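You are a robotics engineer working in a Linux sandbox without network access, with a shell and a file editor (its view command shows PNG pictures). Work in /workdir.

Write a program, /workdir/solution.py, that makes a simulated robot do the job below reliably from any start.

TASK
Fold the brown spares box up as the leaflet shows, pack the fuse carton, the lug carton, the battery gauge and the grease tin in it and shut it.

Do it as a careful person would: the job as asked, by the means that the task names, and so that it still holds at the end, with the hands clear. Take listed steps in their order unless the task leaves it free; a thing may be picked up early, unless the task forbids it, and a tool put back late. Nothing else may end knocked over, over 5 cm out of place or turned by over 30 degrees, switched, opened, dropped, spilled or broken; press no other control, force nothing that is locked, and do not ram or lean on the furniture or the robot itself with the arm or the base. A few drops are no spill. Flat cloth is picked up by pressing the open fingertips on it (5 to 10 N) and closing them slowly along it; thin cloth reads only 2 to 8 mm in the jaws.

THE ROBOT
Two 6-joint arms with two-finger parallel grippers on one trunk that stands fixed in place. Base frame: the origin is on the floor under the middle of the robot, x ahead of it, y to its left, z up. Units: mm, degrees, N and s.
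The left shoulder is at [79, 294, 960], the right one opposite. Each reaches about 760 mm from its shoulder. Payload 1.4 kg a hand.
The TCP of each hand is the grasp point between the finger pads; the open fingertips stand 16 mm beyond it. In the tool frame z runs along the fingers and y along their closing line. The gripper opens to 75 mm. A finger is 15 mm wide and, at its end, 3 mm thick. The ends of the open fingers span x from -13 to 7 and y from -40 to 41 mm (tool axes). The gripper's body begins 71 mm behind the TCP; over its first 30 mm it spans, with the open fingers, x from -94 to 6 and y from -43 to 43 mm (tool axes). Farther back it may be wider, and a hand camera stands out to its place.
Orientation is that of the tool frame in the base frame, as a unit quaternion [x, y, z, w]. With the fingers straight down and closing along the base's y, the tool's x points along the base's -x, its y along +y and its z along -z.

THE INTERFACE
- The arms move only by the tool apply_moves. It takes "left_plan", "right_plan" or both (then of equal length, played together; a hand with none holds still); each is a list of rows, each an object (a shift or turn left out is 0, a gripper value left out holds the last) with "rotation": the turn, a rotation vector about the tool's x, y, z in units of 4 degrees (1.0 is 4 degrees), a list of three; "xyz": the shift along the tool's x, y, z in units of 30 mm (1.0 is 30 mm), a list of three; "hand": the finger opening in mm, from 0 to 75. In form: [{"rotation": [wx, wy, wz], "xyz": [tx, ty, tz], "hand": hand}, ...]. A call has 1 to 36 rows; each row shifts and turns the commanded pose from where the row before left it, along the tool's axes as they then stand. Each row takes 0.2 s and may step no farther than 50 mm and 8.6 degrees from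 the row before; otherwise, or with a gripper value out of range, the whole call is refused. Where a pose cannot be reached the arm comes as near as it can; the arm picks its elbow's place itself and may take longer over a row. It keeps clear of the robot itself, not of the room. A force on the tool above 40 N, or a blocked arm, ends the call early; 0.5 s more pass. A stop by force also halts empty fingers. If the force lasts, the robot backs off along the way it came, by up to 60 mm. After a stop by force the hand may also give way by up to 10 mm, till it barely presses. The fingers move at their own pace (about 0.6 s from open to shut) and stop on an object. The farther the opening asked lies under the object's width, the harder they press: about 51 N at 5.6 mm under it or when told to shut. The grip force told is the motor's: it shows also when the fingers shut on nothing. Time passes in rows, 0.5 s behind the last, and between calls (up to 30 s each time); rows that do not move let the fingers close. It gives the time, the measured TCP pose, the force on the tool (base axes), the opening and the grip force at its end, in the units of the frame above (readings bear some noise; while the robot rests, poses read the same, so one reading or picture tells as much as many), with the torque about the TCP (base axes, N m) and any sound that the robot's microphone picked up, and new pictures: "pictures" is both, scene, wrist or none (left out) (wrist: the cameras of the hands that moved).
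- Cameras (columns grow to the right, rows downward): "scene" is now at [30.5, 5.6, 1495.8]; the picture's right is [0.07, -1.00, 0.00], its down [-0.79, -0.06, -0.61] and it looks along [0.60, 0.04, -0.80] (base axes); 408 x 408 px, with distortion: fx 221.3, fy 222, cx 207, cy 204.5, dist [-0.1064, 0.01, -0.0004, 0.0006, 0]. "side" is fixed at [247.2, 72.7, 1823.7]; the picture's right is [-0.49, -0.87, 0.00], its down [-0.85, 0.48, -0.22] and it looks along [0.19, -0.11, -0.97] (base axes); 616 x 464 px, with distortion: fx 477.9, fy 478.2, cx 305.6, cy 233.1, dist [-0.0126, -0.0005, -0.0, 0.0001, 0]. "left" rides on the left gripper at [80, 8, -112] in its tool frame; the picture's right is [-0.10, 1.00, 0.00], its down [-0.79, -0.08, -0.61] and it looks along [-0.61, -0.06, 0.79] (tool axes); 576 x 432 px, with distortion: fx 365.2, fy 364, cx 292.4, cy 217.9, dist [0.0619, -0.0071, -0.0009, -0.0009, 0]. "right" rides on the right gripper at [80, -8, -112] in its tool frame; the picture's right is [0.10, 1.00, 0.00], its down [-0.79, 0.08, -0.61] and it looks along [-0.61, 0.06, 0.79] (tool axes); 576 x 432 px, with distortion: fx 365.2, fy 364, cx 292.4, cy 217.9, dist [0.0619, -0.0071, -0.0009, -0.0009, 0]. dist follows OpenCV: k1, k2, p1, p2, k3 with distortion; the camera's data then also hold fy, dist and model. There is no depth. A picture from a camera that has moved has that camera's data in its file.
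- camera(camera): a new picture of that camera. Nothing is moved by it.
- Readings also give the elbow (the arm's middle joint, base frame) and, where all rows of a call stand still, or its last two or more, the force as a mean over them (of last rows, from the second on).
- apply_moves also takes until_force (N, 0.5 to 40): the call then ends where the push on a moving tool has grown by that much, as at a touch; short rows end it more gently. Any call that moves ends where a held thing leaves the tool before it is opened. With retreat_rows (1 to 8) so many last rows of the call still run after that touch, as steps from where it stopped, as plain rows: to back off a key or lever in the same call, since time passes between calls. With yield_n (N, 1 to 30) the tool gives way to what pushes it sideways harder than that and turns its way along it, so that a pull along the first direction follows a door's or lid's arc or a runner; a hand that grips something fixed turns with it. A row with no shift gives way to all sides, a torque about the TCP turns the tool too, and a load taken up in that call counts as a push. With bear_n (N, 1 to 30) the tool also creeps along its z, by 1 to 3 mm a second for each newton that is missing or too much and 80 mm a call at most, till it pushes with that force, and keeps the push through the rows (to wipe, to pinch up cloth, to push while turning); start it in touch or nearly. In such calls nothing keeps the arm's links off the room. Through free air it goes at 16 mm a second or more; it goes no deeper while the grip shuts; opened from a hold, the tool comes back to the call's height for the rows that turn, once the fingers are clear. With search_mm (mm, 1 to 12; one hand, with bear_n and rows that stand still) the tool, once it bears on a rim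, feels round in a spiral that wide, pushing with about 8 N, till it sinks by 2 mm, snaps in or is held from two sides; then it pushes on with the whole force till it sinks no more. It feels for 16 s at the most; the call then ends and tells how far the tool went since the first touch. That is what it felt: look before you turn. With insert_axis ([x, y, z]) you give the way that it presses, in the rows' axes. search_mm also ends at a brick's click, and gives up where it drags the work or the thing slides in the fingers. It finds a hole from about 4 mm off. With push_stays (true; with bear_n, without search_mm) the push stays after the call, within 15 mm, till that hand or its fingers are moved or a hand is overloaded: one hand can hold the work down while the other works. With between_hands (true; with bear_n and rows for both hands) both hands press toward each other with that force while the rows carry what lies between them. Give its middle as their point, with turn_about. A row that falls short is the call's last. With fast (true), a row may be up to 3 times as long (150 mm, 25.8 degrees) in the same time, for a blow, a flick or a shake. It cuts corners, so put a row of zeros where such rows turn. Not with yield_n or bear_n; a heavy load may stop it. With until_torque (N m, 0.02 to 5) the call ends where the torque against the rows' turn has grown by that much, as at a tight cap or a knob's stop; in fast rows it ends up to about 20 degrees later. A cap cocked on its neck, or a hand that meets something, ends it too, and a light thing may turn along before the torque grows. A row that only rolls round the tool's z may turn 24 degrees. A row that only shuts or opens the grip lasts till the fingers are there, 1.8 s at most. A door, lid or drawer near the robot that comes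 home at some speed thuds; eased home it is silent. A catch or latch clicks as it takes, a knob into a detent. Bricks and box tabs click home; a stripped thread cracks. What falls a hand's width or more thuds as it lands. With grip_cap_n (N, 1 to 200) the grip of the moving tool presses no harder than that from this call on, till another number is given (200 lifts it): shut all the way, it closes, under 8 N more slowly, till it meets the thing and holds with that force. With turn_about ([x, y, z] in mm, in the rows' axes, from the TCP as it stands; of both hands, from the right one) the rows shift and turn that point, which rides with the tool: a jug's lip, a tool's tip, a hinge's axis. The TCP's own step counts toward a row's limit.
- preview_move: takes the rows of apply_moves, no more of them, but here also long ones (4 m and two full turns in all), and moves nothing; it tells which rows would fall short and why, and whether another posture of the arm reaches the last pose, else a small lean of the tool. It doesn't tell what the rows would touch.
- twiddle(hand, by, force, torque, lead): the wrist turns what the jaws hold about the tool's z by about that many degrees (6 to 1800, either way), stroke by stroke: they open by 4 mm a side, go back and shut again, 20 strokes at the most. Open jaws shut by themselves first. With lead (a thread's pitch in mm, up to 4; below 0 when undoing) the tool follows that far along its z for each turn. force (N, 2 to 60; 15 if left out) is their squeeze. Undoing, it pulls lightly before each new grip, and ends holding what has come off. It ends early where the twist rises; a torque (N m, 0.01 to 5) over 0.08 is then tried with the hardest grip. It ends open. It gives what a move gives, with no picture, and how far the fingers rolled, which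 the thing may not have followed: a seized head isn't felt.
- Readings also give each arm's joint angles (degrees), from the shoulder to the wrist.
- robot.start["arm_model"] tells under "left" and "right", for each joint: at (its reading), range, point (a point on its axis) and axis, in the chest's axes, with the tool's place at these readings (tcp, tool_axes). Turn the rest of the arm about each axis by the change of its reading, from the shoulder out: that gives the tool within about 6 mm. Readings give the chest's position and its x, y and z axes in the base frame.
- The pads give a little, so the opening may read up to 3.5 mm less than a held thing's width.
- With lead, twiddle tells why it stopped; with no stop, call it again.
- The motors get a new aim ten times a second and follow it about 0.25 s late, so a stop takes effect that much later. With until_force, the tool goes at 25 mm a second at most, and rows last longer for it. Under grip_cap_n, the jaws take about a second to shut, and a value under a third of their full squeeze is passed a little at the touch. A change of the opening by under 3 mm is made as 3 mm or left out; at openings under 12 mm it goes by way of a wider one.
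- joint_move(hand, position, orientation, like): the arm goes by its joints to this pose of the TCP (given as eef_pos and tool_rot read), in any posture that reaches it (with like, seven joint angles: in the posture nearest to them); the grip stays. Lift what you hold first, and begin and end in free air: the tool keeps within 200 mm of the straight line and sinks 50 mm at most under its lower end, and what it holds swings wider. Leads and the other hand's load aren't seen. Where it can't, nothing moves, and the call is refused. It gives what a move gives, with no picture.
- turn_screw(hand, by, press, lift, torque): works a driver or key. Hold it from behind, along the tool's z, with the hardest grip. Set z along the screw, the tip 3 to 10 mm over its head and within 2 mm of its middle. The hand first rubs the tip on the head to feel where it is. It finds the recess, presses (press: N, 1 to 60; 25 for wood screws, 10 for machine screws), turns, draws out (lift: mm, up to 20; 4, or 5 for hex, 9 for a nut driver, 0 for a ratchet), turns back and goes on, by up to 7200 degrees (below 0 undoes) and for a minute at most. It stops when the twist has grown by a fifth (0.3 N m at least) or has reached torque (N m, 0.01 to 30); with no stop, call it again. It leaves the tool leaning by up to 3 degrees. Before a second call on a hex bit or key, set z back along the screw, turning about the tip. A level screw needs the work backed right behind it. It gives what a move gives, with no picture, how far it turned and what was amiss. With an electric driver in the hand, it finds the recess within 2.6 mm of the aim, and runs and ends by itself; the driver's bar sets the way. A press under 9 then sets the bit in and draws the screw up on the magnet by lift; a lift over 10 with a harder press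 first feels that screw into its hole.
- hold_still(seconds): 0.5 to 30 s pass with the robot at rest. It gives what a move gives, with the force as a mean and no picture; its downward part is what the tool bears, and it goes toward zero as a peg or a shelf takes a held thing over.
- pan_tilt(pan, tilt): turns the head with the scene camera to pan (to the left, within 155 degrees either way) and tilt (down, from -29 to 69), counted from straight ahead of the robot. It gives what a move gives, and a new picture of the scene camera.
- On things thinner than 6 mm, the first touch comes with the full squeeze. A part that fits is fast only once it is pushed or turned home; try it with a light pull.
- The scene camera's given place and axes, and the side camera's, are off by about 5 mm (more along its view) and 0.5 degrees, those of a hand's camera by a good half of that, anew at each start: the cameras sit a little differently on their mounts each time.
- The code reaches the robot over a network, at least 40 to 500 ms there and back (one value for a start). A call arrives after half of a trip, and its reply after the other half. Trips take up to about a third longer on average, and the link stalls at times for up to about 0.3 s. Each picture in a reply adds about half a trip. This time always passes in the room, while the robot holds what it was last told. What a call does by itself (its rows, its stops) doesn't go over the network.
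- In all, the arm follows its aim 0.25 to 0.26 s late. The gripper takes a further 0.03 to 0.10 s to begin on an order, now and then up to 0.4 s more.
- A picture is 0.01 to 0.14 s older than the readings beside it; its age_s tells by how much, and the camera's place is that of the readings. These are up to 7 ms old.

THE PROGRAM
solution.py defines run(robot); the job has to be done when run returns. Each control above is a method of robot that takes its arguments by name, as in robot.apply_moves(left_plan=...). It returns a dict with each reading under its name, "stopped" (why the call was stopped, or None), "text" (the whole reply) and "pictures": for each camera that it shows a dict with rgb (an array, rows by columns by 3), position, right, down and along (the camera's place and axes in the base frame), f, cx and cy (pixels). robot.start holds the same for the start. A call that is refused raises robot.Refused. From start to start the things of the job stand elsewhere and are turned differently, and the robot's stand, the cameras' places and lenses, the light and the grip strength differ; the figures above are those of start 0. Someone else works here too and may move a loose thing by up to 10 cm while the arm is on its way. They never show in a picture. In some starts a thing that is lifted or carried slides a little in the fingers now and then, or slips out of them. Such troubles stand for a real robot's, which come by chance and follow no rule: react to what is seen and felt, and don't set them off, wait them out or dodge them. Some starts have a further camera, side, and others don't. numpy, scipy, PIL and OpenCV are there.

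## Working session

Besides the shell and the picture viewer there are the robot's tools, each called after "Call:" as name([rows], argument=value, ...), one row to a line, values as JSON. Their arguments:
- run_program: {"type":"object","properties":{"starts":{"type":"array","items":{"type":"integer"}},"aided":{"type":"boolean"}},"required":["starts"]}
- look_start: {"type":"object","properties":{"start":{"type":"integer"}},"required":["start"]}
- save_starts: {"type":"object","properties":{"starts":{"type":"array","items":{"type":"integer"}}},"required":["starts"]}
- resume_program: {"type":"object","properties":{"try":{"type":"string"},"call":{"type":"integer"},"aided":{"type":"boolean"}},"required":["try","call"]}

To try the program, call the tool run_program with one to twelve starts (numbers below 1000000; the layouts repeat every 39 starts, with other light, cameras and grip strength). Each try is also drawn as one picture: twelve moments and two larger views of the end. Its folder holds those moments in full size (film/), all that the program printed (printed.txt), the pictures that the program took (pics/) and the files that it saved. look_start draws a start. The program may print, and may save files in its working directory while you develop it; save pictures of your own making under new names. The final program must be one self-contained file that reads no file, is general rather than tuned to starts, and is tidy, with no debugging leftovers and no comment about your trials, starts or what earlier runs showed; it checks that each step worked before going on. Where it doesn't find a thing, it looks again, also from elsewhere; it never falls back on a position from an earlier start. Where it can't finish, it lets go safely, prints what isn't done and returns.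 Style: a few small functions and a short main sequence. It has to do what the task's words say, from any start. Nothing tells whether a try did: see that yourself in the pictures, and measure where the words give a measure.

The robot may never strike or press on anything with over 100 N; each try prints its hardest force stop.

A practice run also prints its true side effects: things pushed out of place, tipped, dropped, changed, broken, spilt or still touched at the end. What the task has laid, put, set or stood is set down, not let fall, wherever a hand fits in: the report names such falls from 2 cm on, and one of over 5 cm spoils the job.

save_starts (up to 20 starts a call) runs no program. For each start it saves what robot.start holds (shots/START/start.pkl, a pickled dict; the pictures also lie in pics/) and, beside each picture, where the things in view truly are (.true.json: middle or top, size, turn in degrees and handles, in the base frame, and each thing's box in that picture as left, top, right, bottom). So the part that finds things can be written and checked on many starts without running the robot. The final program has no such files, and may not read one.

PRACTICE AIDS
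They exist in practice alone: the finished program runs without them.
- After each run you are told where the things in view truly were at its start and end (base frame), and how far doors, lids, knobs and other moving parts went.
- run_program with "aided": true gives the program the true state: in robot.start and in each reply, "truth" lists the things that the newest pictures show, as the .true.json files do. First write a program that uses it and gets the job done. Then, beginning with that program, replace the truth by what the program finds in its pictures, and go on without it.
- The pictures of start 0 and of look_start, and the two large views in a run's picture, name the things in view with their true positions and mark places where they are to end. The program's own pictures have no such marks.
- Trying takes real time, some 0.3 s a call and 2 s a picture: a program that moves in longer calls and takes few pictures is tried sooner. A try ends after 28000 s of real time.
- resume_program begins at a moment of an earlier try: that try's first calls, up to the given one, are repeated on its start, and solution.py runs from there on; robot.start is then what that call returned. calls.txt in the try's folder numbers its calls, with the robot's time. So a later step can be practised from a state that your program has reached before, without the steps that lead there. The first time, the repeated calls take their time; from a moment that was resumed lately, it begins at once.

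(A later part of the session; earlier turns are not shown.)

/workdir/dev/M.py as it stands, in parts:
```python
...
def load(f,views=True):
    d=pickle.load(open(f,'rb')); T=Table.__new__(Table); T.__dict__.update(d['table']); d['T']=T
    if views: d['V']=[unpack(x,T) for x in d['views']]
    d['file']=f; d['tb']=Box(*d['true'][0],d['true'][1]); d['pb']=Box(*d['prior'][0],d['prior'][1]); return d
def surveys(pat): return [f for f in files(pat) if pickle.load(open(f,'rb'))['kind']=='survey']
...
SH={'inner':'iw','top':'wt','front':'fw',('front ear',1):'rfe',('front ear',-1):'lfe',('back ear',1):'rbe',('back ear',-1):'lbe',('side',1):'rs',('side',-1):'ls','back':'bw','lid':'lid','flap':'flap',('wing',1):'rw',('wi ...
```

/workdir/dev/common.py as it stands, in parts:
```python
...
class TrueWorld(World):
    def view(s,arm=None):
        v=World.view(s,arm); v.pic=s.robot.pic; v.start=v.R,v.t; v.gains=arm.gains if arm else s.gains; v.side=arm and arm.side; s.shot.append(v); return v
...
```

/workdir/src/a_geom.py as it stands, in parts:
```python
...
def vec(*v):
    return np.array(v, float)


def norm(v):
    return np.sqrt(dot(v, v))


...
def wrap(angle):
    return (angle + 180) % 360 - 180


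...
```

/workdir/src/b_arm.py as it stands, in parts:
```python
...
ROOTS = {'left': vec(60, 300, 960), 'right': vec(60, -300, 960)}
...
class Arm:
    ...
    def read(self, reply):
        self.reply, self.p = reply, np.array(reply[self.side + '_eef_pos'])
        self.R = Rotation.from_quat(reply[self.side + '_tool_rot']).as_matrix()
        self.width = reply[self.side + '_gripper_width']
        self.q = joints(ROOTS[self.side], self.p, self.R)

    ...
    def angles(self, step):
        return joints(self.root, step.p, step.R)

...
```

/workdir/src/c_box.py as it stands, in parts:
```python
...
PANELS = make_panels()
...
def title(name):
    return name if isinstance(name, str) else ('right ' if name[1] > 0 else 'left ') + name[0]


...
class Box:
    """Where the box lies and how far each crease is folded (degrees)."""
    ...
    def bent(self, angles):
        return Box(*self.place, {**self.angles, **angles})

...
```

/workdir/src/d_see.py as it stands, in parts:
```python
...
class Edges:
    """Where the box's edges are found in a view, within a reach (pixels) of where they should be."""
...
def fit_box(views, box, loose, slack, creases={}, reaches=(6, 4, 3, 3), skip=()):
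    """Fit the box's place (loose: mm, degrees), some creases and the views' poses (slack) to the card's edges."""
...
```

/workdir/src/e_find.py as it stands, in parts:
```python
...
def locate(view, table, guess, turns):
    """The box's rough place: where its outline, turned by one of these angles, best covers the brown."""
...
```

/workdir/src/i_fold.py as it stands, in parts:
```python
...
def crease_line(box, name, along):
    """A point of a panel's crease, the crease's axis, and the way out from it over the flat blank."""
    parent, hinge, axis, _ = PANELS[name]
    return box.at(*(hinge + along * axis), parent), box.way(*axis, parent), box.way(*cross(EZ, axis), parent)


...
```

View /tmp/m.png

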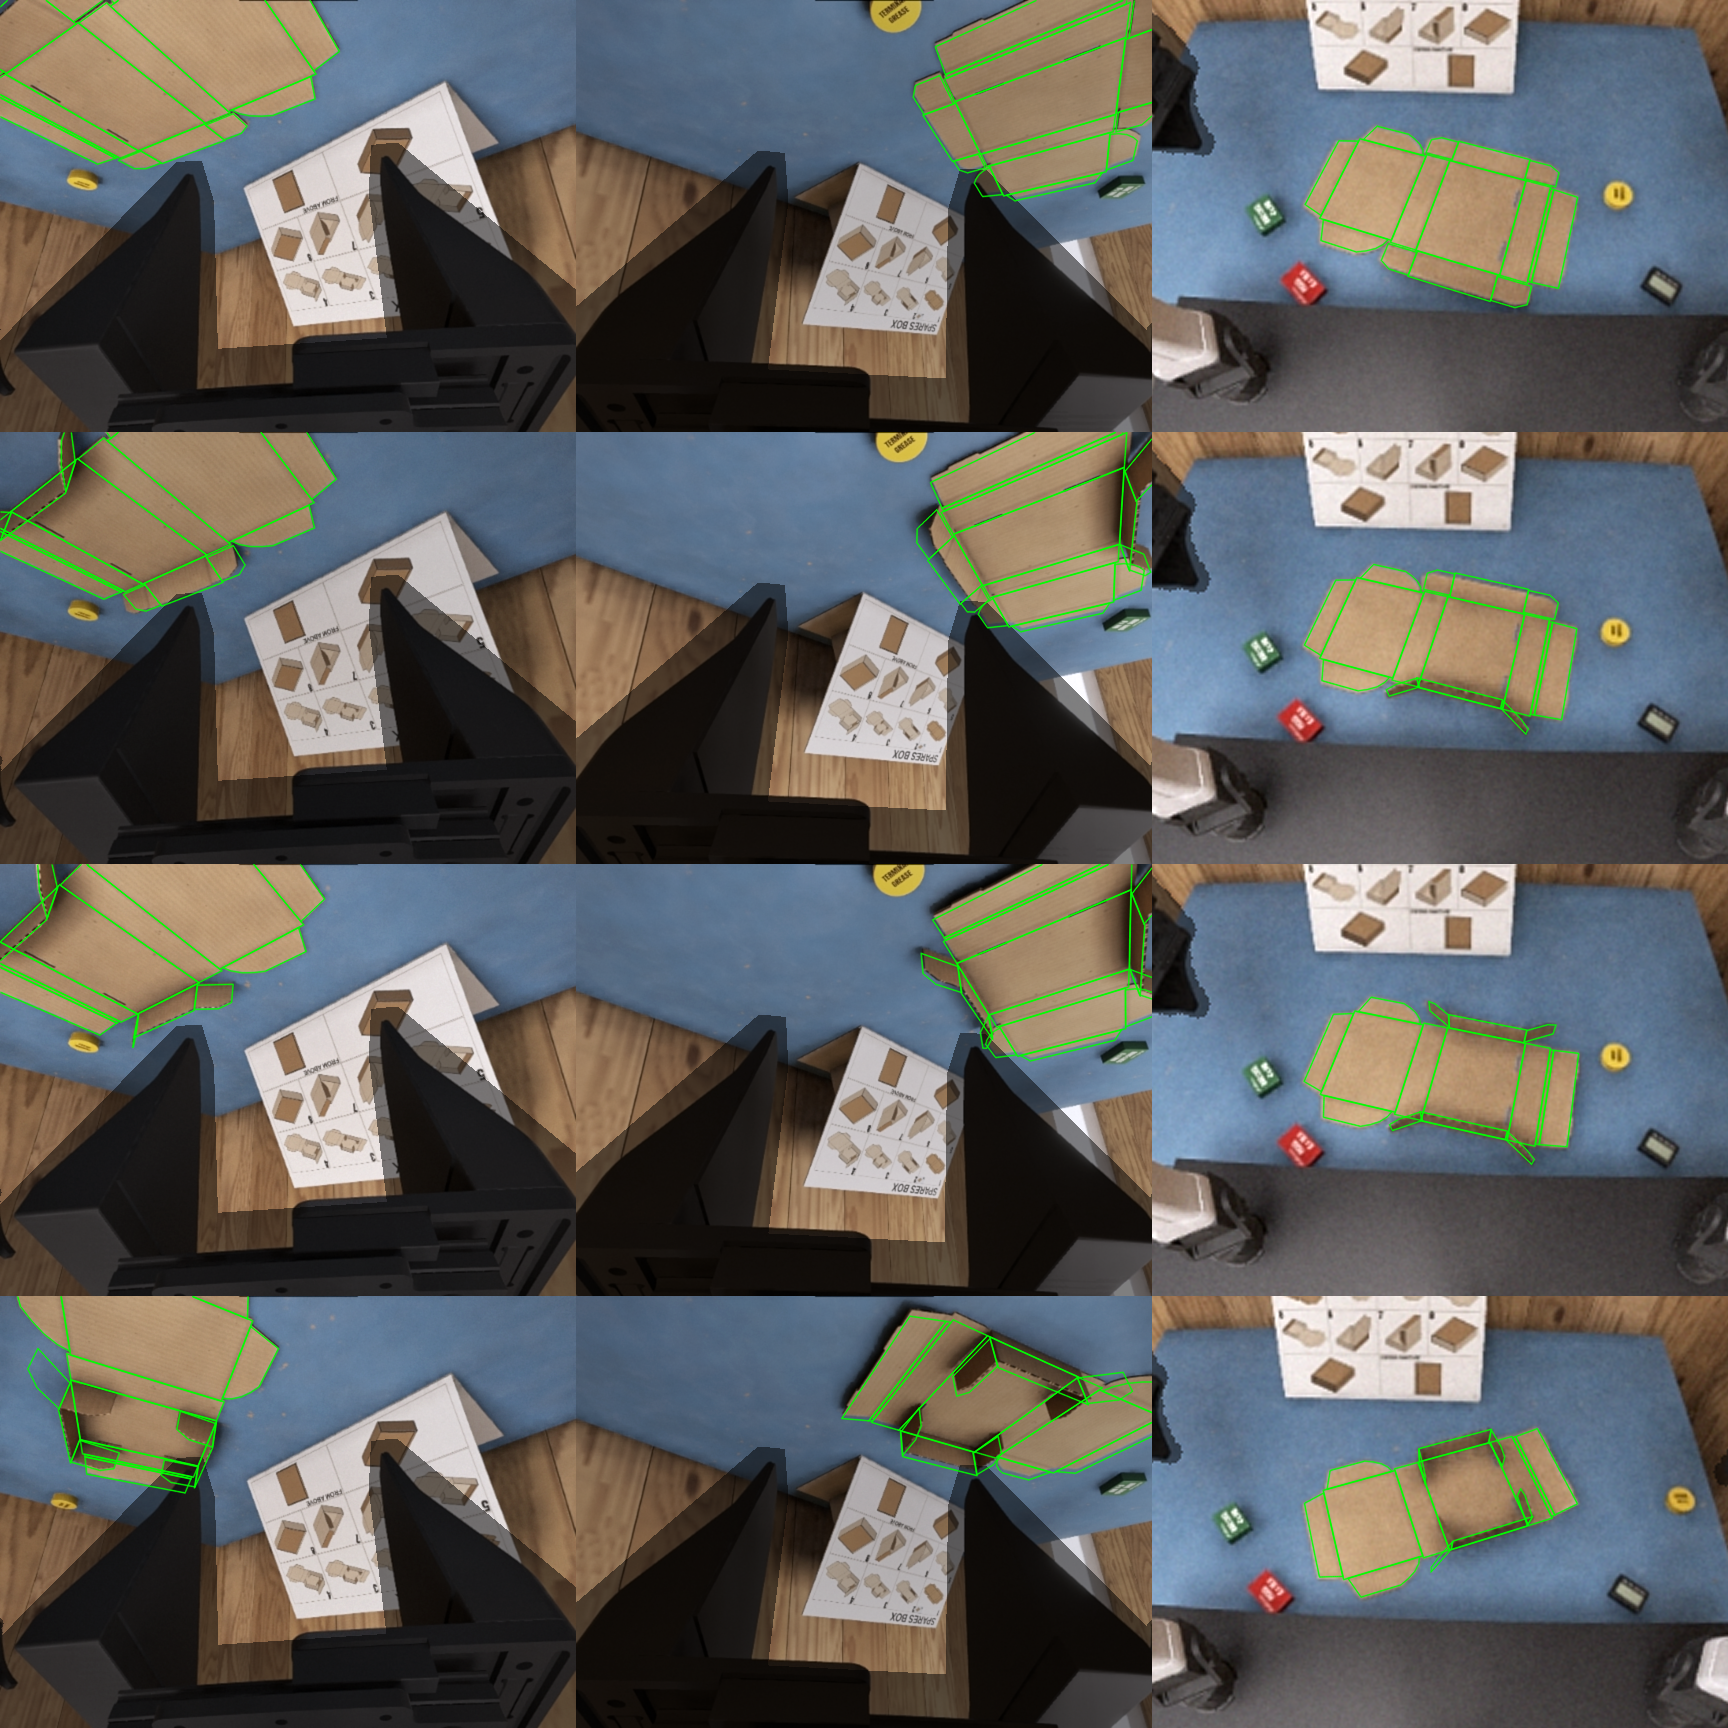

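```bash
cd /workdir && cp -r src old/src_ctx12 && cat >> src/e_find.py <<'E'


def match(views, box, reach=4, skip=()):
    return sum(Edges(view, box, reach, skip).score for view in views)


def refolded(views, box, names):
    """The box with these creases at the angles that match the views best."""
    turns = [(name, None) for name in names] + [(PANELS[name][0], name) for name in names if PANELS[name][0] in names]
    for span in (150, 30, 10)[:1 + 2 * (len(turns) > 1)]:
        for name, child in turns:
            now = box.angles
            changes = [d for d in range(-span, span + 1, 5) if -3 - 45 * ('ear' in title(name)) < now[name] + d < 112]
            tried = [(d, box.bent({name: now[name] + d, **({child: now[child] - d} if child else {})})) for d in changes]
            box = max(tried, key=lambda option: match(views, option[1]) - .1 * abs(option[0]))[1]
    return box


def find_box(views, table, guess, before):
    """The box in the views (the head's last), from a guess and from what the creases that were worked on were before."""
    poses, found = [(view.R, view.t) for view in views], []
    for start in guess, locate(views[-1], table, guess, range(-21, 22, 3))[0]:
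        box = fit_box(views, start, (10, 3), (1, .2), reaches=(16, 10, 6, 4, 3), skip=before)
        found.append((match(views, box, 3, before), box, [(view.R, view.t) for view in views]))
        for view, (view.R, view.t) in zip(views, poses):
            pass
    _, box, poses = max(found, key=lambda option: option[0])
    for view, (view.R, view.t) in zip(views, poses):
        pass
    box = max((refolded(views, start, before) for start in (box, box.bent(before))[:1 + (len(before) > 1)]), key=partial(match, views))
    raised = {name: 3 for name, angle in box.angles.items() if abs(angle) > 3 or name in before}
    return fit_box(views, box, (3, 1), (1, .2), raised)
E
cat > dev/v12.py <<'E'
exec(open('/workdir/dev/M.py').read())
import sys
def chainrun(run,verbose=True):
    fs=surveys(run)[1:]; box=None; out=[]
    D=[load(f,False) for f in fs]
    for i,f in enumerate(fs):
        d=load(f); ch=d['changes'] if d['doing'].startswith('DO') else {}
        if box is None: box=d['tb']
        before={n:box.angles[n] for n in ch}
        guess=Box(*d['pb'].place,{**box.angles,**ch})
        t0=time.time(); box=find_box(d['V'],d['T'],guess,before); t=time.time()-t0
        e=(box.t-d['tb'].t)@box.R
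        s=' '.join('%s=%.0f(%.0f)'%(SH[n],a,d['tb'].angles[n]) for n,a in box.angles.items() if n in ch or abs(a-d['tb'].angles[n])>3)
        print(f[-8:-4],'%.1fs'%t,'e%.0f,%.0f,%.1f'%(e[0],e[1],wrap(box.yaw-d['tb'].yaw)),'%d/%d'%(box.wrong,box.support),d['doing'][:5] if not ch else '',s,flush=True)
        out.append((f,box.place,box.angles))
    pickle.dump(out,open('/tmp/chain_%s.pkl'%run,'wb'))
for r in sys.argv[1:]: print(r); chainrun(r)
E
(OMP_NUM_THREADS=1 python3 dev/v12.py 068_start6 > /tmp/o6.txt 2>&1 &) ; OMP_NUM_THREADS=1 python3 dev/v12.py 068_start9 068_start12 > /tmp/o9.txt 2>&1; sleep 20; cat /tmp/o6.txt /tmp/o9.txt
```

```text
068_start6
0067 0.3s e-1,-1,0.1 139/718  
0081 0.6s e-2,-0,-0.3 137/713  ls=-0(0)
0095 0.6s e-1,-0,0.5 148/695  ls=12(0)
0109 0.5s e-1,-1,0.3 161/696  rs=13(0)
0123 0.5s e-2,-2,0.3 161/697  ls=31(16)
0137 0.5s e-3,0,0.5 161/773  ls=75(31)
0152 0.5s e-3,-1,0.0 166/830  ls=73(67)
0167 4.1s e-1,-1,0.2 162/796  ls=90(70) lfe=-35(0) lbe=-33(-33)
0183 3.8s e-1,-0,-0.0 163/811  ls=90(89) lfe=-35(-33) lbe=-33(-33)
0197 0.5s e-2,-2,0.3 166/800  wt=2(3)
0211 0.5s e-1,-2,0.4 166/802  wt=3(4)
0225 0.5s e-2,-2,0.1 156/800  rs=27(16)
0239 0.5s e-1,-1,0.5 158/798  wt=2(3) rs=27(31) lfe=-36(-33)
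0253 0.5s e-2,-2,0.5 166/783  rs=65(31)
0267 0.5s e-1,-1,-0.1 162/789  wt=3(4)
0282 3.3s e-1,-1,0.7 182/888  rs=91(64) rfe=-28(-30) rbe=-29(0)
0297 3.3s e-1,-2,0.6 178/853  rs=92(89) rfe=-28(-31) rbe=-29(-30)
0311 0.5s e-0,-2,-0.1 174/853  wt=7(8)
0325 0.5s e-1,-2,0.2 175/855  wt=14(13)
0347 0.5s e-0,-2,0.3 147/839  rs=94(90) rfe=86(85) rbe=-23(-31)
0363 0.3s e-1,-3,0.2 143/843 ASIDE lfe=-36(-32)
0385 0.5s e-1,-4,-0.1 122/811  rbe=87(-20) lfe=-36(-32)
0404 0.5s e-1,-4,0.8 119/803  rbe=83(86) lfe=-36(-32)
0416 0.3s e-2,-0,0.4 127/851 SLIDE rs=95(92)
0439 0.5s e-2,0,0.4 99/781  lfe=72(70)
0460 0.5s e-2,0,0.1 95/784  lfe=87(86)
0482 0.5s e-3,0,0.1 86/765  lbe=86(-31)
0501 0.5s e-2,-0,0.2 87/767  lbe=86(84)
0522 2.9s e-2,-1,-0.2 15/739  fw=99(90) wt=20(81) iw=108(98) rfe=83(90) lfe=84(90)
0537 0.5s e-1,1,-0.1 17/740  fw=100(90) wt=20(81) iw=108(98) rfe=83(90) rw=24(23) lfe=84(90)
0551 0.5s e-2,0,0.7 18/724  fw=100(90) wt=19(81) iw=108(98) rfe=83(90) rw=37(38) lfe=83(90)
0565 0.5s e-1,0,0.7 18/722  fw=100(90) wt=19(81) iw=107(98) rfe=83(90) lfe=83(90) lw=19(22)
0579 0.5s e-1,0,-0.1 18/724  fw=99(90) wt=19(81) iw=107(98) rfe=83(90) lfe=83(90) lw=32(37)
0593 0.5s e-1,0,-0.2 18/720  fw=100(90) wt=19(81) iw=107(98) flap=19(19) rfe=83(90) lfe=83(90) lw=33(37)
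0607 0.5s e-1,1,0.7 18/724  fw=100(90) wt=19(81) iw=106(98) flap=34(35) rfe=83(90) lfe=83(90) lw=33(37)
0622 0.5s e-0,1,0.3 12/738  fw=99(90) wt=19(81) iw=106(98) rfe=83(90) rw=92(92) lfe=83(90)
0634 0.3s e0,1,0.2 51/760 SLIDE fw=93(90) wt=18(81) iw=106(98) rfe=84(90) lfe=83(90)
0648 0.5s e0,-1,0.7 67/763  wt=18(81) iw=106(98) flap=59(62) rfe=85(90) lfe=83(90)
0663 0.5s e2,-2,0.5 41/741  wt=17(81) iw=107(98) flap=58(62) rfe=86(90) lfe=82(90) lw=93(92)
0675 0.3s e0,-3,0.4 48/770 SLIDE fw=93(90) wt=18(81) iw=106(98) rfe=86(90) lfe=84(90)
0696 3.0s e-2,-3,-0.1 37/782  fw=96(90) wt=18(81) iw=106(98) bw=24(25) lid=1(-0) flap=52(53) rfe=86(90) lfe=84(90)
0708 0.4s e0,2,0.4 15/721 SLIDE fw=95(90) wt=17(81) iw=104(98) flap=50(53) rfe=85(90) lfe=85(90)
0724 2.3s e-1,-2,0.3 48/670  fw=97(90) wt=17(81) iw=103(98) bw=41(40) lid=7(8) rfe=84(90) lfe=85(90) lbe=87(90)
0745 0.4s e-0,-2,0.2 51/672 DO pa fw=98(90) wt=17(81) iw=102(98) rfe=83(90) lfe=84(90)
0766 0.4s e-0,-3,0.2 52/711 DO pa fw=99(90) wt=17(81) iw=103(98) rfe=82(90) lfe=84(90)
0783 0.4s e-0,-3,0.1 53/719 ASIDE fw=99(90) wt=17(81) iw=102(98) rfe=82(90) lfe=84(90)
0804 0.4s e0,-3,0.2 54/709 DO pa fw=100(90) wt=18(81) iw=102(98) rfe=82(90) lfe=84(90)
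0820 0.4s e-0,-3,0.1 48/703 ASIDE fw=101(90) wt=18(81) iw=103(98) rfe=82(90) lfe=84(90)
0841 0.4s e-0,1,0.2 57/714 DO pa fw=101(90) wt=19(81) iw=103(98) rs=93(90) rfe=82(90) rw=96(92) lfe=84(90)
0871 3.5s e-0,0,0.3 44/556  fw=103(90) wt=19(82) iw=103(98) bw=43(47) lid=57(53) flap=52(54) rs=95(90) rfe=83(90) rbe=92(88) rw=96(92) lfe=84(90)
0891 3.4s e-1,-1,0.3 47/597  fw=102(90) wt=19(82) iw=103(98) bw=33(38) lid=46(40) flap=39(47) rs=95(90) rfe=82(90) rw=95(91) lfe=84(90)
068_start9
0063 0.3s e1,0,-0.0 140/723  
0079 0.3s e0,1,-0.0 142/723 ASIDE 
0089 0.3s e-0,2,-0.8 125/599 TOW l 
0103 0.5s e-0,2,0.0 121/588  rs=-1(0)
0117 0.5s e-0,2,-0.2 117/577  rs=-2(-0)
0131 0.5s e0,1,-0.6 138/570  rs=13(-0)
0145 0.5s e-0,2,-0.6 135/558  rs=29(16)
0159 0.5s e-0,2,-0.1 134/566  rs=70(32)
0174 0.5s e0,1,-0.0 121/565  rs=73(69)
0189 3.9s e0,1,-0.1 141/652  rs=91(71) rfe=-28(-30) rbe=-29(0)
0205 3.7s e0,2,0.1 139/645  rs=91(89) rfe=-28(-30) rbe=-29(-31)
0219 0.5s e0,0,-0.7 137/650  wt=2(2)
0233 0.5s e1,0,-0.4 138/648  wt=2(3)
0247 0.5s e1,1,0.0 140/656  wt=3(4)
0261 0.5s e1,-0,-0.7 146/653  wt=5(6)
0275 0.5s e1,1,-0.5 149/666  wt=12(10) iw=0(5)
0289 0.5s e1,1,-0.4 147/646  wt=18(13) iw=0(9)
0301 0.3s e-2,3,-0.7 28/657 SLIDE wt=18(13) iw=0(9)
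0315 0.5s e-2,2,-0.9 46/662  wt=18(13) iw=0(9) ls=-0(0)
0329 0.5s e-1,3,-0.2 43/664  wt=18(13) iw=0(9) ls=-0(0)
0343 0.5s e-2,2,-0.4 35/662  wt=18(13) iw=0(9) ls=-0(0)
0357 0.5s e-2,2,-1.0 21/629  wt=18(13) iw=0(9) ls=-0(0)
0371 0.5s e-3,2,-0.3 18/628  wt=18(13) iw=0(9) ls=-0(0)
0385 0.5s e-2,2,-0.7 16/623  wt=18(13) iw=0(9) ls=-0(0)
0399 0.5s e-3,2,-0.8 32/618  wt=18(13) iw=0(9) ls=15(16)
0413 0.5s e-3,2,-0.9 47/610  wt=18(13) iw=0(9) ls=30(31)
068_start12
0067 0.3s e-0,-0,0.1 148/869  
0081 0.5s e-1,-1,-0.8 149/862  wt=8(10)
0091 0.3s e-1,-1,-0.4 148/866 TOW r 
0105 0.5s e-1,-1,-0.3 147/857  wt=18(20)
0117 0.3s e-1,-1,-0.4 148/858 ASIDE 
0133 0.3s e-1,-1,-0.4 144/859 ASIDE 
0143 0.3s e0,-1,-0.1 142/748 TOW r 
0157 0.5s e0,-1,-0.4 155/751  rs=16(0)
0171 0.5s e0,-1,-0.4 158/744  rs=31(16)
0185 0.4s e-1,-3,0.1 163/734  rs=64(31)
0194 0.5s e-1,-3,0.1 161/733  rs=64(66)
0208 0.4s e-2,-4,0.1 198/730  ls=19(21)
0222 0.4s e-2,-4,-0.6 199/728  rs=63(66) ls=36(35)
0236 0.5s e-1,-4,-0.0 198/721  ls=36(35)
0251 3.3s e-1,-4,-0.5 179/845  rs=62(66) ls=93(92) lfe=-30(0) lbe=-32(-33)
0263 0.3s e1,-4,-0.6 146/661 SLIDE 
0275 0.3s e-2,1,0.0 175/818 SLIDE 
0290 3.4s e-1,1,-0.2 162/925  rs=91(89) rfe=-28(-31) rbe=-31(-0)
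0311 0.5s e12,10,16.5 893/249  rfe=87(-8) lbe=-31(-49)
0333 0.5s e-0,1,0.3 146/895  rfe=87(-8) rbe=-26(-20) lbe=86(85)
0345 0.3s e1,2,-0.6 152/746 SLIDE rfe=87(-8)
0368 0.5s e1,3,0.2 208/631  rs=79(70) rfe=86(-7)
0383 3.2s e1,1,0.4 140/776  rs=91(90) rfe=-29(-31) rbe=-31(-14)
```

```bash
cd /workdir && sed -n 300,318p runs/068_start9/calls.txt | cut -c1-200; (OMP_NUM_THREADS=1 python3 dev/v12.py 068_start0 068_start1 068_start3 > /tmp/o6.txt 2>&1 &) ; OMP_NUM_THREADS=1 python3 dev/v12.py 068_start5 068_start16 > /tmp/o9.txt 2>&1; sleep 25; cat > /tmp/a.py <<'E'
exec(open('/workdir/dev/M.py').read())
for s in (0,1,3,5,6,9,12,16):
    C=pickle.load(open('/tmp/chain_068_start%d.pkl'%s,'rb')); prev=None
    for f,place,ang in C:
        d=load(f,False)
        if 'lifting' in d['doing'] and prev is not None:
            n=list(d['changes'])[0]; a0=prev[2][n]
            if a0<9:
                b=Box(*prev[1]); p,ax,out=crease_line(b,n,0); arm=d['doing'].split(' [')[0][-1]; root=ROOTS['left' if arm=='l' else 'right']; r=p-root
                print(s,f[-8:-4],'%-4s'%SH[n],arm,'%-9s'%d['doing'].split(' [')[1][:-1],'at %4d %4d'%tuple(p[:2]),'reach %d'%norm(r[:2]),'out %4d'%wrap(np.degrees(np.arctan2(out[1],out[0])-np.arctan2(r[1],r[0]))),'%2.0f->%2.0f'%(a0,ang[n]),'moved',((vec(*place)-prev[1])[:2]@b.R[:2,:2]).round())
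        prev=f,place,ang
E
OMP_NUM_THREADS=1 python3 /tmp/a.py; cat dev/t25.py | head -70
```

```text
300 714.4 s camera
301 714.6 s camera
302 717.9 s apply_moves
303 718.1 s camera
304 720.2 s apply_moves
305 722.5 s apply_moves
306 723.8 s apply_moves
307 725.5 s apply_moves
308 728.4 s apply_moves
309 730.5 s apply_moves
310 733.7 s apply_moves
311 735.5 s apply_moves
312 738.4 s apply_moves
313 738.6 s camera
314 738.9 s camera
315 739.2 s camera
316 742.3 s apply_moves
317 742.5 s camera
318 744.6 s apply_moves
0 0079 wt   l -24   1]  at  391  186 reach 350 out  119 -0-> 4 moved [-0. -5.]
0 0093 wt   l -24   1]  at  391  190 reach 348 out  118  4-> 4 moved [-1. -3.]
0 0107 wt   l 0 1]      at  392  194 reach 348 out  117  4->14 moved [0. 3.]
0 0145 ls   l 0 1]      at  449  113 reach 432 out   36  0->-0 moved [2. 0.]
0 0159 ls   l -24   1]  at  447  113 reach 430 out   36 -0->15 moved [ 1. -0.]
0 0229 rs   r  0 -1]    at  422 -152 reach 391 out  -69  0->14 moved [2. 1.]
1 0079 ls   l 0 1]      at  415   83 reach 416 out   27  0->14 moved [-1.  1.]
1 0121 wt   l 0 1]      at  328  214 reach 281 out  103 -0-> 6 moved [ 0. -2.]
1 0135 wt   l 24  1]    at  328  217 reach 281 out  103  6->10 moved [-0.  2.]
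1 0189 rs   r -24   1]  at  291   43 reach 414 out  103  0-> 1 moved [ 3. -0.]
1 0203 rs   r 0 1]      at  288   44 reach 413 out  102  1-> 1 moved [ 3. -1.]
1 0217 rs   r -24   1]  at  286   46 reach 413 out  102  1->16 moved [ 1. -0.]
3 0080 ls   l 24 -1]    at  301   43 reach 351 out -122  0->16 moved [ 2. -1.]
3 0148 rs   l 0 1]      at  458  124 reach 435 out   34  0->14 moved [-6.  1.]
3 0205 wt   l  0 -1]    at  378  -16 reach 449 out  -36 -0-> 4 moved [-0. -2.]
3 0219 wt   l 24 -1]    at  379  -18 reach 451 out  -35  4-> 6 moved [ 1. -0.]
3 0233 wt   l  0 -1]    at  381  -18 reach 452 out  -35  6->14 moved [1. 9.]
5 0079 ls   r 24 -1]    at  461  -61 reach 467 out  -41  0->19 moved [ 0. -0.]
5 0160 wt   l -24   1]  at  377   81 reach 385 out  114 -0-> 4 moved [-1. -4.]
5 0174 wt   l -24   1]  at  378   84 reach 384 out  114  4->10 moved [-1.  1.]
5 0227 rs   r  0 -1]    at  449 -109 reach 433 out  -35  0->16 moved [ 0. -0.]
6 0081 ls   r 0 1]      at  275   26 reach 391 out  109  0->-0 moved [-4.  1.]
6 0095 ls   r 0 1]      at  271   28 reach 391 out  108 -0->12 moved [-4.  0.]
6 0109 rs   r 24 -1]    at  455  -17 reach 485 out  -50  0->13 moved [ 6. -1.]
6 0197 wt   r 24 -1]    at  334 -115 reach 330 out -136 -0-> 2 moved [ 1. -3.]
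6 0211 wt   r  0 -1]    at  335 -119 reach 329 out -136  2-> 3 moved [ 1. -2.]
6 0239 wt   r 24 -1]    at  336 -120 reach 329 out -135  3-> 2 moved [ 1. -2.]
6 0267 wt   r  0 -1]    at  338 -122 reach 329 out -135  2-> 3 moved [ 2. -3.]
6 0311 wt   r 24 -1]    at  327 -128 reach 317 out -134  3-> 7 moved [ 1. -3.]
6 0325 wt   r  0 -1]    at  328 -131 reach 316 out -133  7->14 moved [0. 3.]
6 0537 rw   l 0 1]      at  436  178 reach 395 out   38  0->24 moved [0. 2.]
6 0565 lw   l -15  -1]  at  263  115 reach 274 out -117  0->19 moved [-0. -1.]
6 0593 flap l -15   1]  at  328  200 reach 286 out  131  0->19 moved [ 0. -0.]
9 0103 rs   r 24 -1]    at  444  -11 reach 481 out  -50  0->-1 moved [-3.  0.]
9 0117 rs   r 24 -1]    at  441  -10 reach 478 out  -51 -1->-2 moved [-2.  1.]
9 0131 rs   r 24 -1]    at  439   -9 reach 478 out  -51 -2->13 moved [3. 0.]
9 0219 wt   r  0 -1]    at  311 -107 reach 316 out -141 -0-> 2 moved [ 2. -4.]
9 0233 wt   r  0 -1]    at  312 -111 reach 314 out -140  2-> 2 moved [ 2. -5.]
9 0247 wt   r  0 -1]    at  312 -117 reach 312 out -139  2-> 3 moved [ 3. -3.]
9 0261 wt   r  0 -1]    at  315 -121 reach 312 out -137  3-> 5 moved [ 2. -4.]
9 0275 wt   r 24 -1]    at  317 -125 reach 310 out -136  5->12 moved [-0.  5.]
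9 0315 ls   l 0 1]      at  332  259 reach 275 out  101  0->-0 moved [-1.  1.]
9 0329 ls   l 24  1]    at  333  260 reach 276 out  101 -0->-0 moved [-3. -0.]
9 0343 ls   l 0 1]      at  333  262 reach 276 out  100 -0->-0 moved [-4. -0.]
9 0357 ls   l -24   1]  at  333  266 reach 275 out   99 -0->-0 moved [-4. -0.]
9 0371 ls   l 24  1]    at  334  270 reach 276 out   98 -0->-0 moved [-3. -0.]
9 0385 ls   l -24   1]  at  334  273 reach 275 out   97 -0->-0 moved [-4. -1.]
9 0399 ls   l 0 1]      at  334  276 reach 275 out   96 -0->15 moved [-4.  1.]
12 0081 wt   l -24   1]  at  494  107 reach 475 out   93 -0-> 8 moved [-6. -0.]
12 0105 wt   l -24   1]  at  482  121 reach 458 out   93  8->18 moved [-0.  3.]
12 0157 rs   r -24   1]  at  319  -35 reach 370 out  114  0->16 moved [-6.  1.]
12 0208 ls   r 24 -1]    at  502  -99 reach 485 out  -44  0->19 moved [-0. -0.]
16 0109 wt   r  0 -1]    at  377 -159 reach 347 out -121 -0-> 4 moved [ 2. -4.]
16 0123 rs   r 24  1]    at  490  -51 reach 497 out  -36  0->14 moved [-1.  0.]
16 0203 wt   r 24 -1]    at  363 -164 reach 332 out -120  5-> 7 moved [ 1. -3.]
16 0217 wt   r  0 -1]    at  364 -168 reach 332 out -119  7->14 moved [0. 3.]
16 0269 ls   l 0 1]      at  487  113 reach 466 out   47  0->15 moved [5. 1.]
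VAR={'D':(8,17,16,45),'E':(8,23,16,45),'F':(5,18,13,45)}
class P2(Pinch):
    def pinch(self, arm, box, way, cap, F, L):
        point, axis, out = crease_line(box, self.name, way[0])
        span = self.width * cosd(box.angles[self.name]) - HALF
        opening, d = span + self.inset + 5, self.inset
        level = -np.degrees(np.arcsin(3 / opening))
        def at(*args): return self.step(box, way, *args)
        def inset(): return np.clip((point - arm.pose().tip(-way[1])) @ out, -5, 35)
        def log(tag,truth=False):
            s=arm.pose(); b=box
            if truth: arm.robot.camera(camera='scene'); b=true_box()
            p,ax,o=crease_line(b,self.name,way[0]); f=vec(*arm.reply[arm.side+'_force'])
            L[tag]=dict(inner=((s.tip(-way[1])-p)@o,s.tip(-way[1])[2]-TABLE),outer=((s.tip(way[1])-p)@o,s.tip(way[1])[2]-TABLE),w=arm.width,f=(f@o,f[2]),phi=b.angles[self.name],phi2=b.angles['inner'],g=arm.reply[arm.side+'_gripper_force'],shift=(b.t-box.t)@o)
        arm.go(at(level, opening, d, 30), at(level, opening, d, 8), pace=15)
        d += self.inset - inset()
        arm.go(at(level, opening, d, 5), at(level, opening, d), at(level, opening, d, 0, F/2, F/2-1), pace=4)
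        log('touch')
        level += turn_of(arm.pose().R @ arm.step.R.T) @ axis
        d, lift = inset(), (arm.pose().tip(-way[1]) - arm.step.tip(-way[1]))[2]
        arm.go(at(level, opening, d, lift, F-1, 3), pace=4)
        arm.grip = cap
        arm.go(*[at(level, span + d, d, lift, F-1, 3)] * 3, pace=3)
        log('grip',True)
        d = inset(); w=arm.width
        e=d*(1-cosd(self.roll))+self.width-np.sqrt(self.width**2-(d*sind(self.roll))**2) if d>12 else 0
        arm.go(at(level + 2, w, d, lift, F, 0, .12), at(self.roll, w-e, d, lift, F, 0, .25), pace=30)
        log('peak',True)
        d = inset()
        arm.go(at(self.roll / 2, arm.width, d, lift, 8), pace=25)
        arm.grip = 0
        arm.go(at(self.roll / 2, min(75,opening + 4), d, lift, 2), at(10, min(75,opening + 4), d, 20), pace=8)
        arm.go(self.hover(box, way), pace=20)
def trial(robot):
    st=int(os.getcwd().split('start')[-1]); w=setup(robot); w.auto=False; LOG=[]; k=st
    for name,width,shift in (('top',53.3,24),(('side',1),48,24),('flap',39.2,15),(('wing',1),39.2,15),(('wing',-1),39.2,15),(('side',-1),48,24)):
        k+=1; v='DEF'[k%3]; big,cap,F,roll=VAR[v]
        t=P2(name,width,30,(),roll,big+3*(name=='top'),shift); w.survey(); plan=best_plan(w,w.box,t,ENOUGH)
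        if not plan: k-=1; continue
        arm,way,_=plan; s=t.path(w.box,way)[-1]; give=norm(chain(arm.root,arm.angles(s)+arm.load(s)/STIFFNESS)[0]-s.p)
        print('\n',v,title(name),arm.side[0],way,'give%.0f'%give,end='')
        try:
            travel(w,arm,t.hover(w.box,way))
            for i in range(3):
                b=w.look(arm,name)
                if i: LOG[-1]['after']=b.angles[name]
                if t.done(b) or i==2: break
                L=dict(v=v,name=name,way=way,give=give,before=b.angles[name],q=arm.angles(s),i=i); LOG.append(L); t.pinch(arm,b,way,cap,F,L)
            park(w,arm)
        except Trouble as e:
            print(' again',end=''); let_go(w)
        pickle.dump(LOG,open('log.pkl','wb'))
```

```bash
cd /workdir && cat > /tmp/a.py <<'E'
import pickle,glob,numpy as np
rows=[]
for f in sorted(glob.glob('/workdir/runs/06[56]*/log.pkl')):
    for L in pickle.load(open(f,'rb')):
        if L['before']<3 and 'peak' in L and L['v'] in 'DEF' and f.split('/')[3][:3]=='066':
            t,g,p=L['touch'],L['grip'],L['peak']
            rows.append((L['v'],str(L['name'])[:8],L.get('after',-1),f.split('/')[3][9:],'touch in %5.1f,%4.1f out %4.1f dz %4.1f'%(*t['inner'],t['outer'][1],t['inner'][1]-t['outer'][1]),'| grip in %5.1f dz %4.1f w %4.1f f %4.1f,%5.1f phi %2.0f sh %4.1f'%(g['inner'][0],g['inner'][1]-g['outer'][1],g['w'],*g['f'],g['phi'],g['shift']),'| peak in %5.1f w %4.1f phi %2.0f'%(p['inner'][0],p['w'],p['phi'])))
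for r in sorted(rows,key=lambda r:(r[0],r[2])): print(r[0],'%-8s'%r[1],'%3.0f'%r[2],'%2s'%r[3],*r[4:])
E
python3 /tmp/a.py
```

```text
D top        4  5 touch in -11.2, 3.5 out  0.8 dz  2.7 | grip in -12.4 dz  2.6 w 61.2 f  1.9, 18.3 phi  1 sh  1.0 | peak in  -7.7 w 31.2 phi  4
D ('side',   5  5 touch in  -8.0, 2.3 out -2.2 dz  4.6 | grip in  -8.3 dz  3.2 w 54.2 f  3.5, 17.3 phi  0 sh  2.0 | peak in  -5.3 w 18.3 phi  5
D ('wing',   8  6 touch in  -9.7, 4.1 out  1.0 dz  3.1 | grip in  -8.4 dz  2.1 w 41.6 f  0.9, 18.4 phi  0 sh  1.2 | peak in  -5.8 w  0.0 phi  8
D ('wing',  16 12 touch in  -6.9, 2.7 out -0.1 dz  2.8 | grip in  -7.2 dz  2.1 w 45.6 f  1.5, 19.6 phi  0 sh  0.9 | peak in   0.0 w 35.3 phi 48
E top       -2 12 touch in -10.0, 0.6 out -2.2 dz  2.8 | grip in  -4.7 dz  2.3 w 57.4 f  1.9, 20.3 phi  1 sh  0.0 | peak in  11.5 w 32.9 phi  6
E top       -2  6 touch in -11.9, 2.1 out -1.1 dz  3.1 | grip in   4.4 dz  0.4 w 43.6 f  1.6, 20.8 phi -0 sh  0.0 | peak in   6.6 w 39.1 phi  5
E top       -0 12 touch in  -9.9, 0.6 out -2.4 dz  3.0 | grip in  -0.2 dz  1.4 w 50.2 f  1.8, 17.3 phi  0 sh  1.9 | peak in   7.5 w 17.9 phi  1
E ('wing',  -0 12 touch in  -8.9, 2.2 out -0.9 dz  3.1 | grip in   1.7 dz  1.3 w 35.5 f -0.1, 15.9 phi  3 sh  0.0 | peak in   9.5 w  0.0 phi  0
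E flap       0  9 touch in  -7.6, 0.7 out -2.5 dz  3.1 | grip in   3.1 dz  1.5 w 34.8 f  1.4, 13.5 phi  3 sh  0.0 | peak in   7.7 w  0.0 phi  0
E top        1  6 touch in -11.0, 2.0 out -1.2 dz  3.3 | grip in  -2.2 dz  1.5 w 49.1 f  0.6, 20.5 phi  0 sh  0.0 | peak in   5.9 w 30.4 phi  2
E flap      12  9 touch in  -8.2, 0.2 out -2.6 dz  2.7 | grip in   1.8 dz  1.3 w 36.2 f  0.8, 17.4 phi  3 sh  0.0 | peak in  -0.2 w 35.6 phi 49
E flap      13  3 touch in  -8.0, 2.4 out -0.2 dz  2.6 | grip in  -7.0 dz  1.9 w 43.7 f  2.2, 21.4 phi  0 sh  2.2 | peak in  -2.9 w 36.1 phi 49
E flap      15  5 touch in  -6.3, 3.0 out  0.1 dz  2.8 | grip in   1.2 dz  1.4 w 37.8 f  3.0, 22.2 phi  2 sh  1.0 | peak in   2.3 w 32.8 phi 49
E ('side',  15  6 touch in  -6.4, 3.8 out  1.6 dz  2.2 | grip in   4.9 dz  0.9 w 42.7 f  2.4, 20.0 phi  2 sh -1.0 | peak in   3.6 w 39.8 phi 48
E ('wing',  16 12 touch in  -5.8, 1.9 out -1.1 dz  3.0 | grip in   2.2 dz  1.3 w 36.3 f  2.1, 15.1 phi  3 sh  0.0 | peak in   2.0 w 35.0 phi 49
E ('wing',  16  1 touch in  -6.6, 1.7 out -1.4 dz  3.1 | grip in   3.5 dz  1.2 w 36.4 f  0.1, 16.2 phi  3 sh  0.0 | peak in   4.2 w 34.9 phi 50
F top        0  1 touch in  -7.4, 2.9 out  0.1 dz  2.8 | grip in  -7.1 dz  2.5 w 58.0 f  2.7, 18.8 phi  1 sh  2.1 | peak in   7.3 w 13.6 phi  0
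F top        0  1 touch in  -7.7, 2.9 out  0.2 dz  2.7 | grip in  -7.6 dz  2.4 w 58.7 f  1.5, 17.5 phi  1 sh  2.0 | peak in   0.4 w 23.1 phi  0
F ('wing',  11  9 touch in  -6.5, 3.1 out  0.1 dz  3.1 | grip in  -3.6 dz  2.1 w 39.2 f  0.8, 17.4 phi  1 sh  0.2 | peak in  -1.2 w 36.2 phi 48
F flap      17  6 touch in  -4.2, 2.0 out -0.9 dz  2.9 | grip in  -2.6 dz  2.2 w 41.6 f  2.3, 13.8 phi  0 sh  1.0 | peak in   0.2 w 35.5 phi 49
F flap      19 12 touch in  -5.4, 2.4 out -0.3 dz  2.7 | grip in  -5.7 dz  2.5 w 43.1 f  2.4, 17.4 phi  0 sh  0.9 | peak in  -1.0 w 36.1 phi 49
F ('wing',  19  5 touch in  -3.2, 2.3 out -1.1 dz  3.4 | grip in  -3.8 dz  2.1 w 40.2 f  3.4, 14.0 phi  1 sh  1.0 | peak in  -0.8 w 35.5 phi 50
F ('wing',  20  3 touch in  -6.4, 2.1 out -0.8 dz  2.9 | grip in   0.5 dz  1.5 w 39.7 f  2.5, 15.8 phi  2 sh  0.0 | peak in   3.5 w 35.3 phi 49
F ('side',  20  1 touch in  -4.8, 2.7 out -0.3 dz  3.0 | grip in   0.4 dz  1.8 w 46.2 f  3.4, 11.8 phi  2 sh  0.0 | peak in   3.6 w 43.5 phi 49
```

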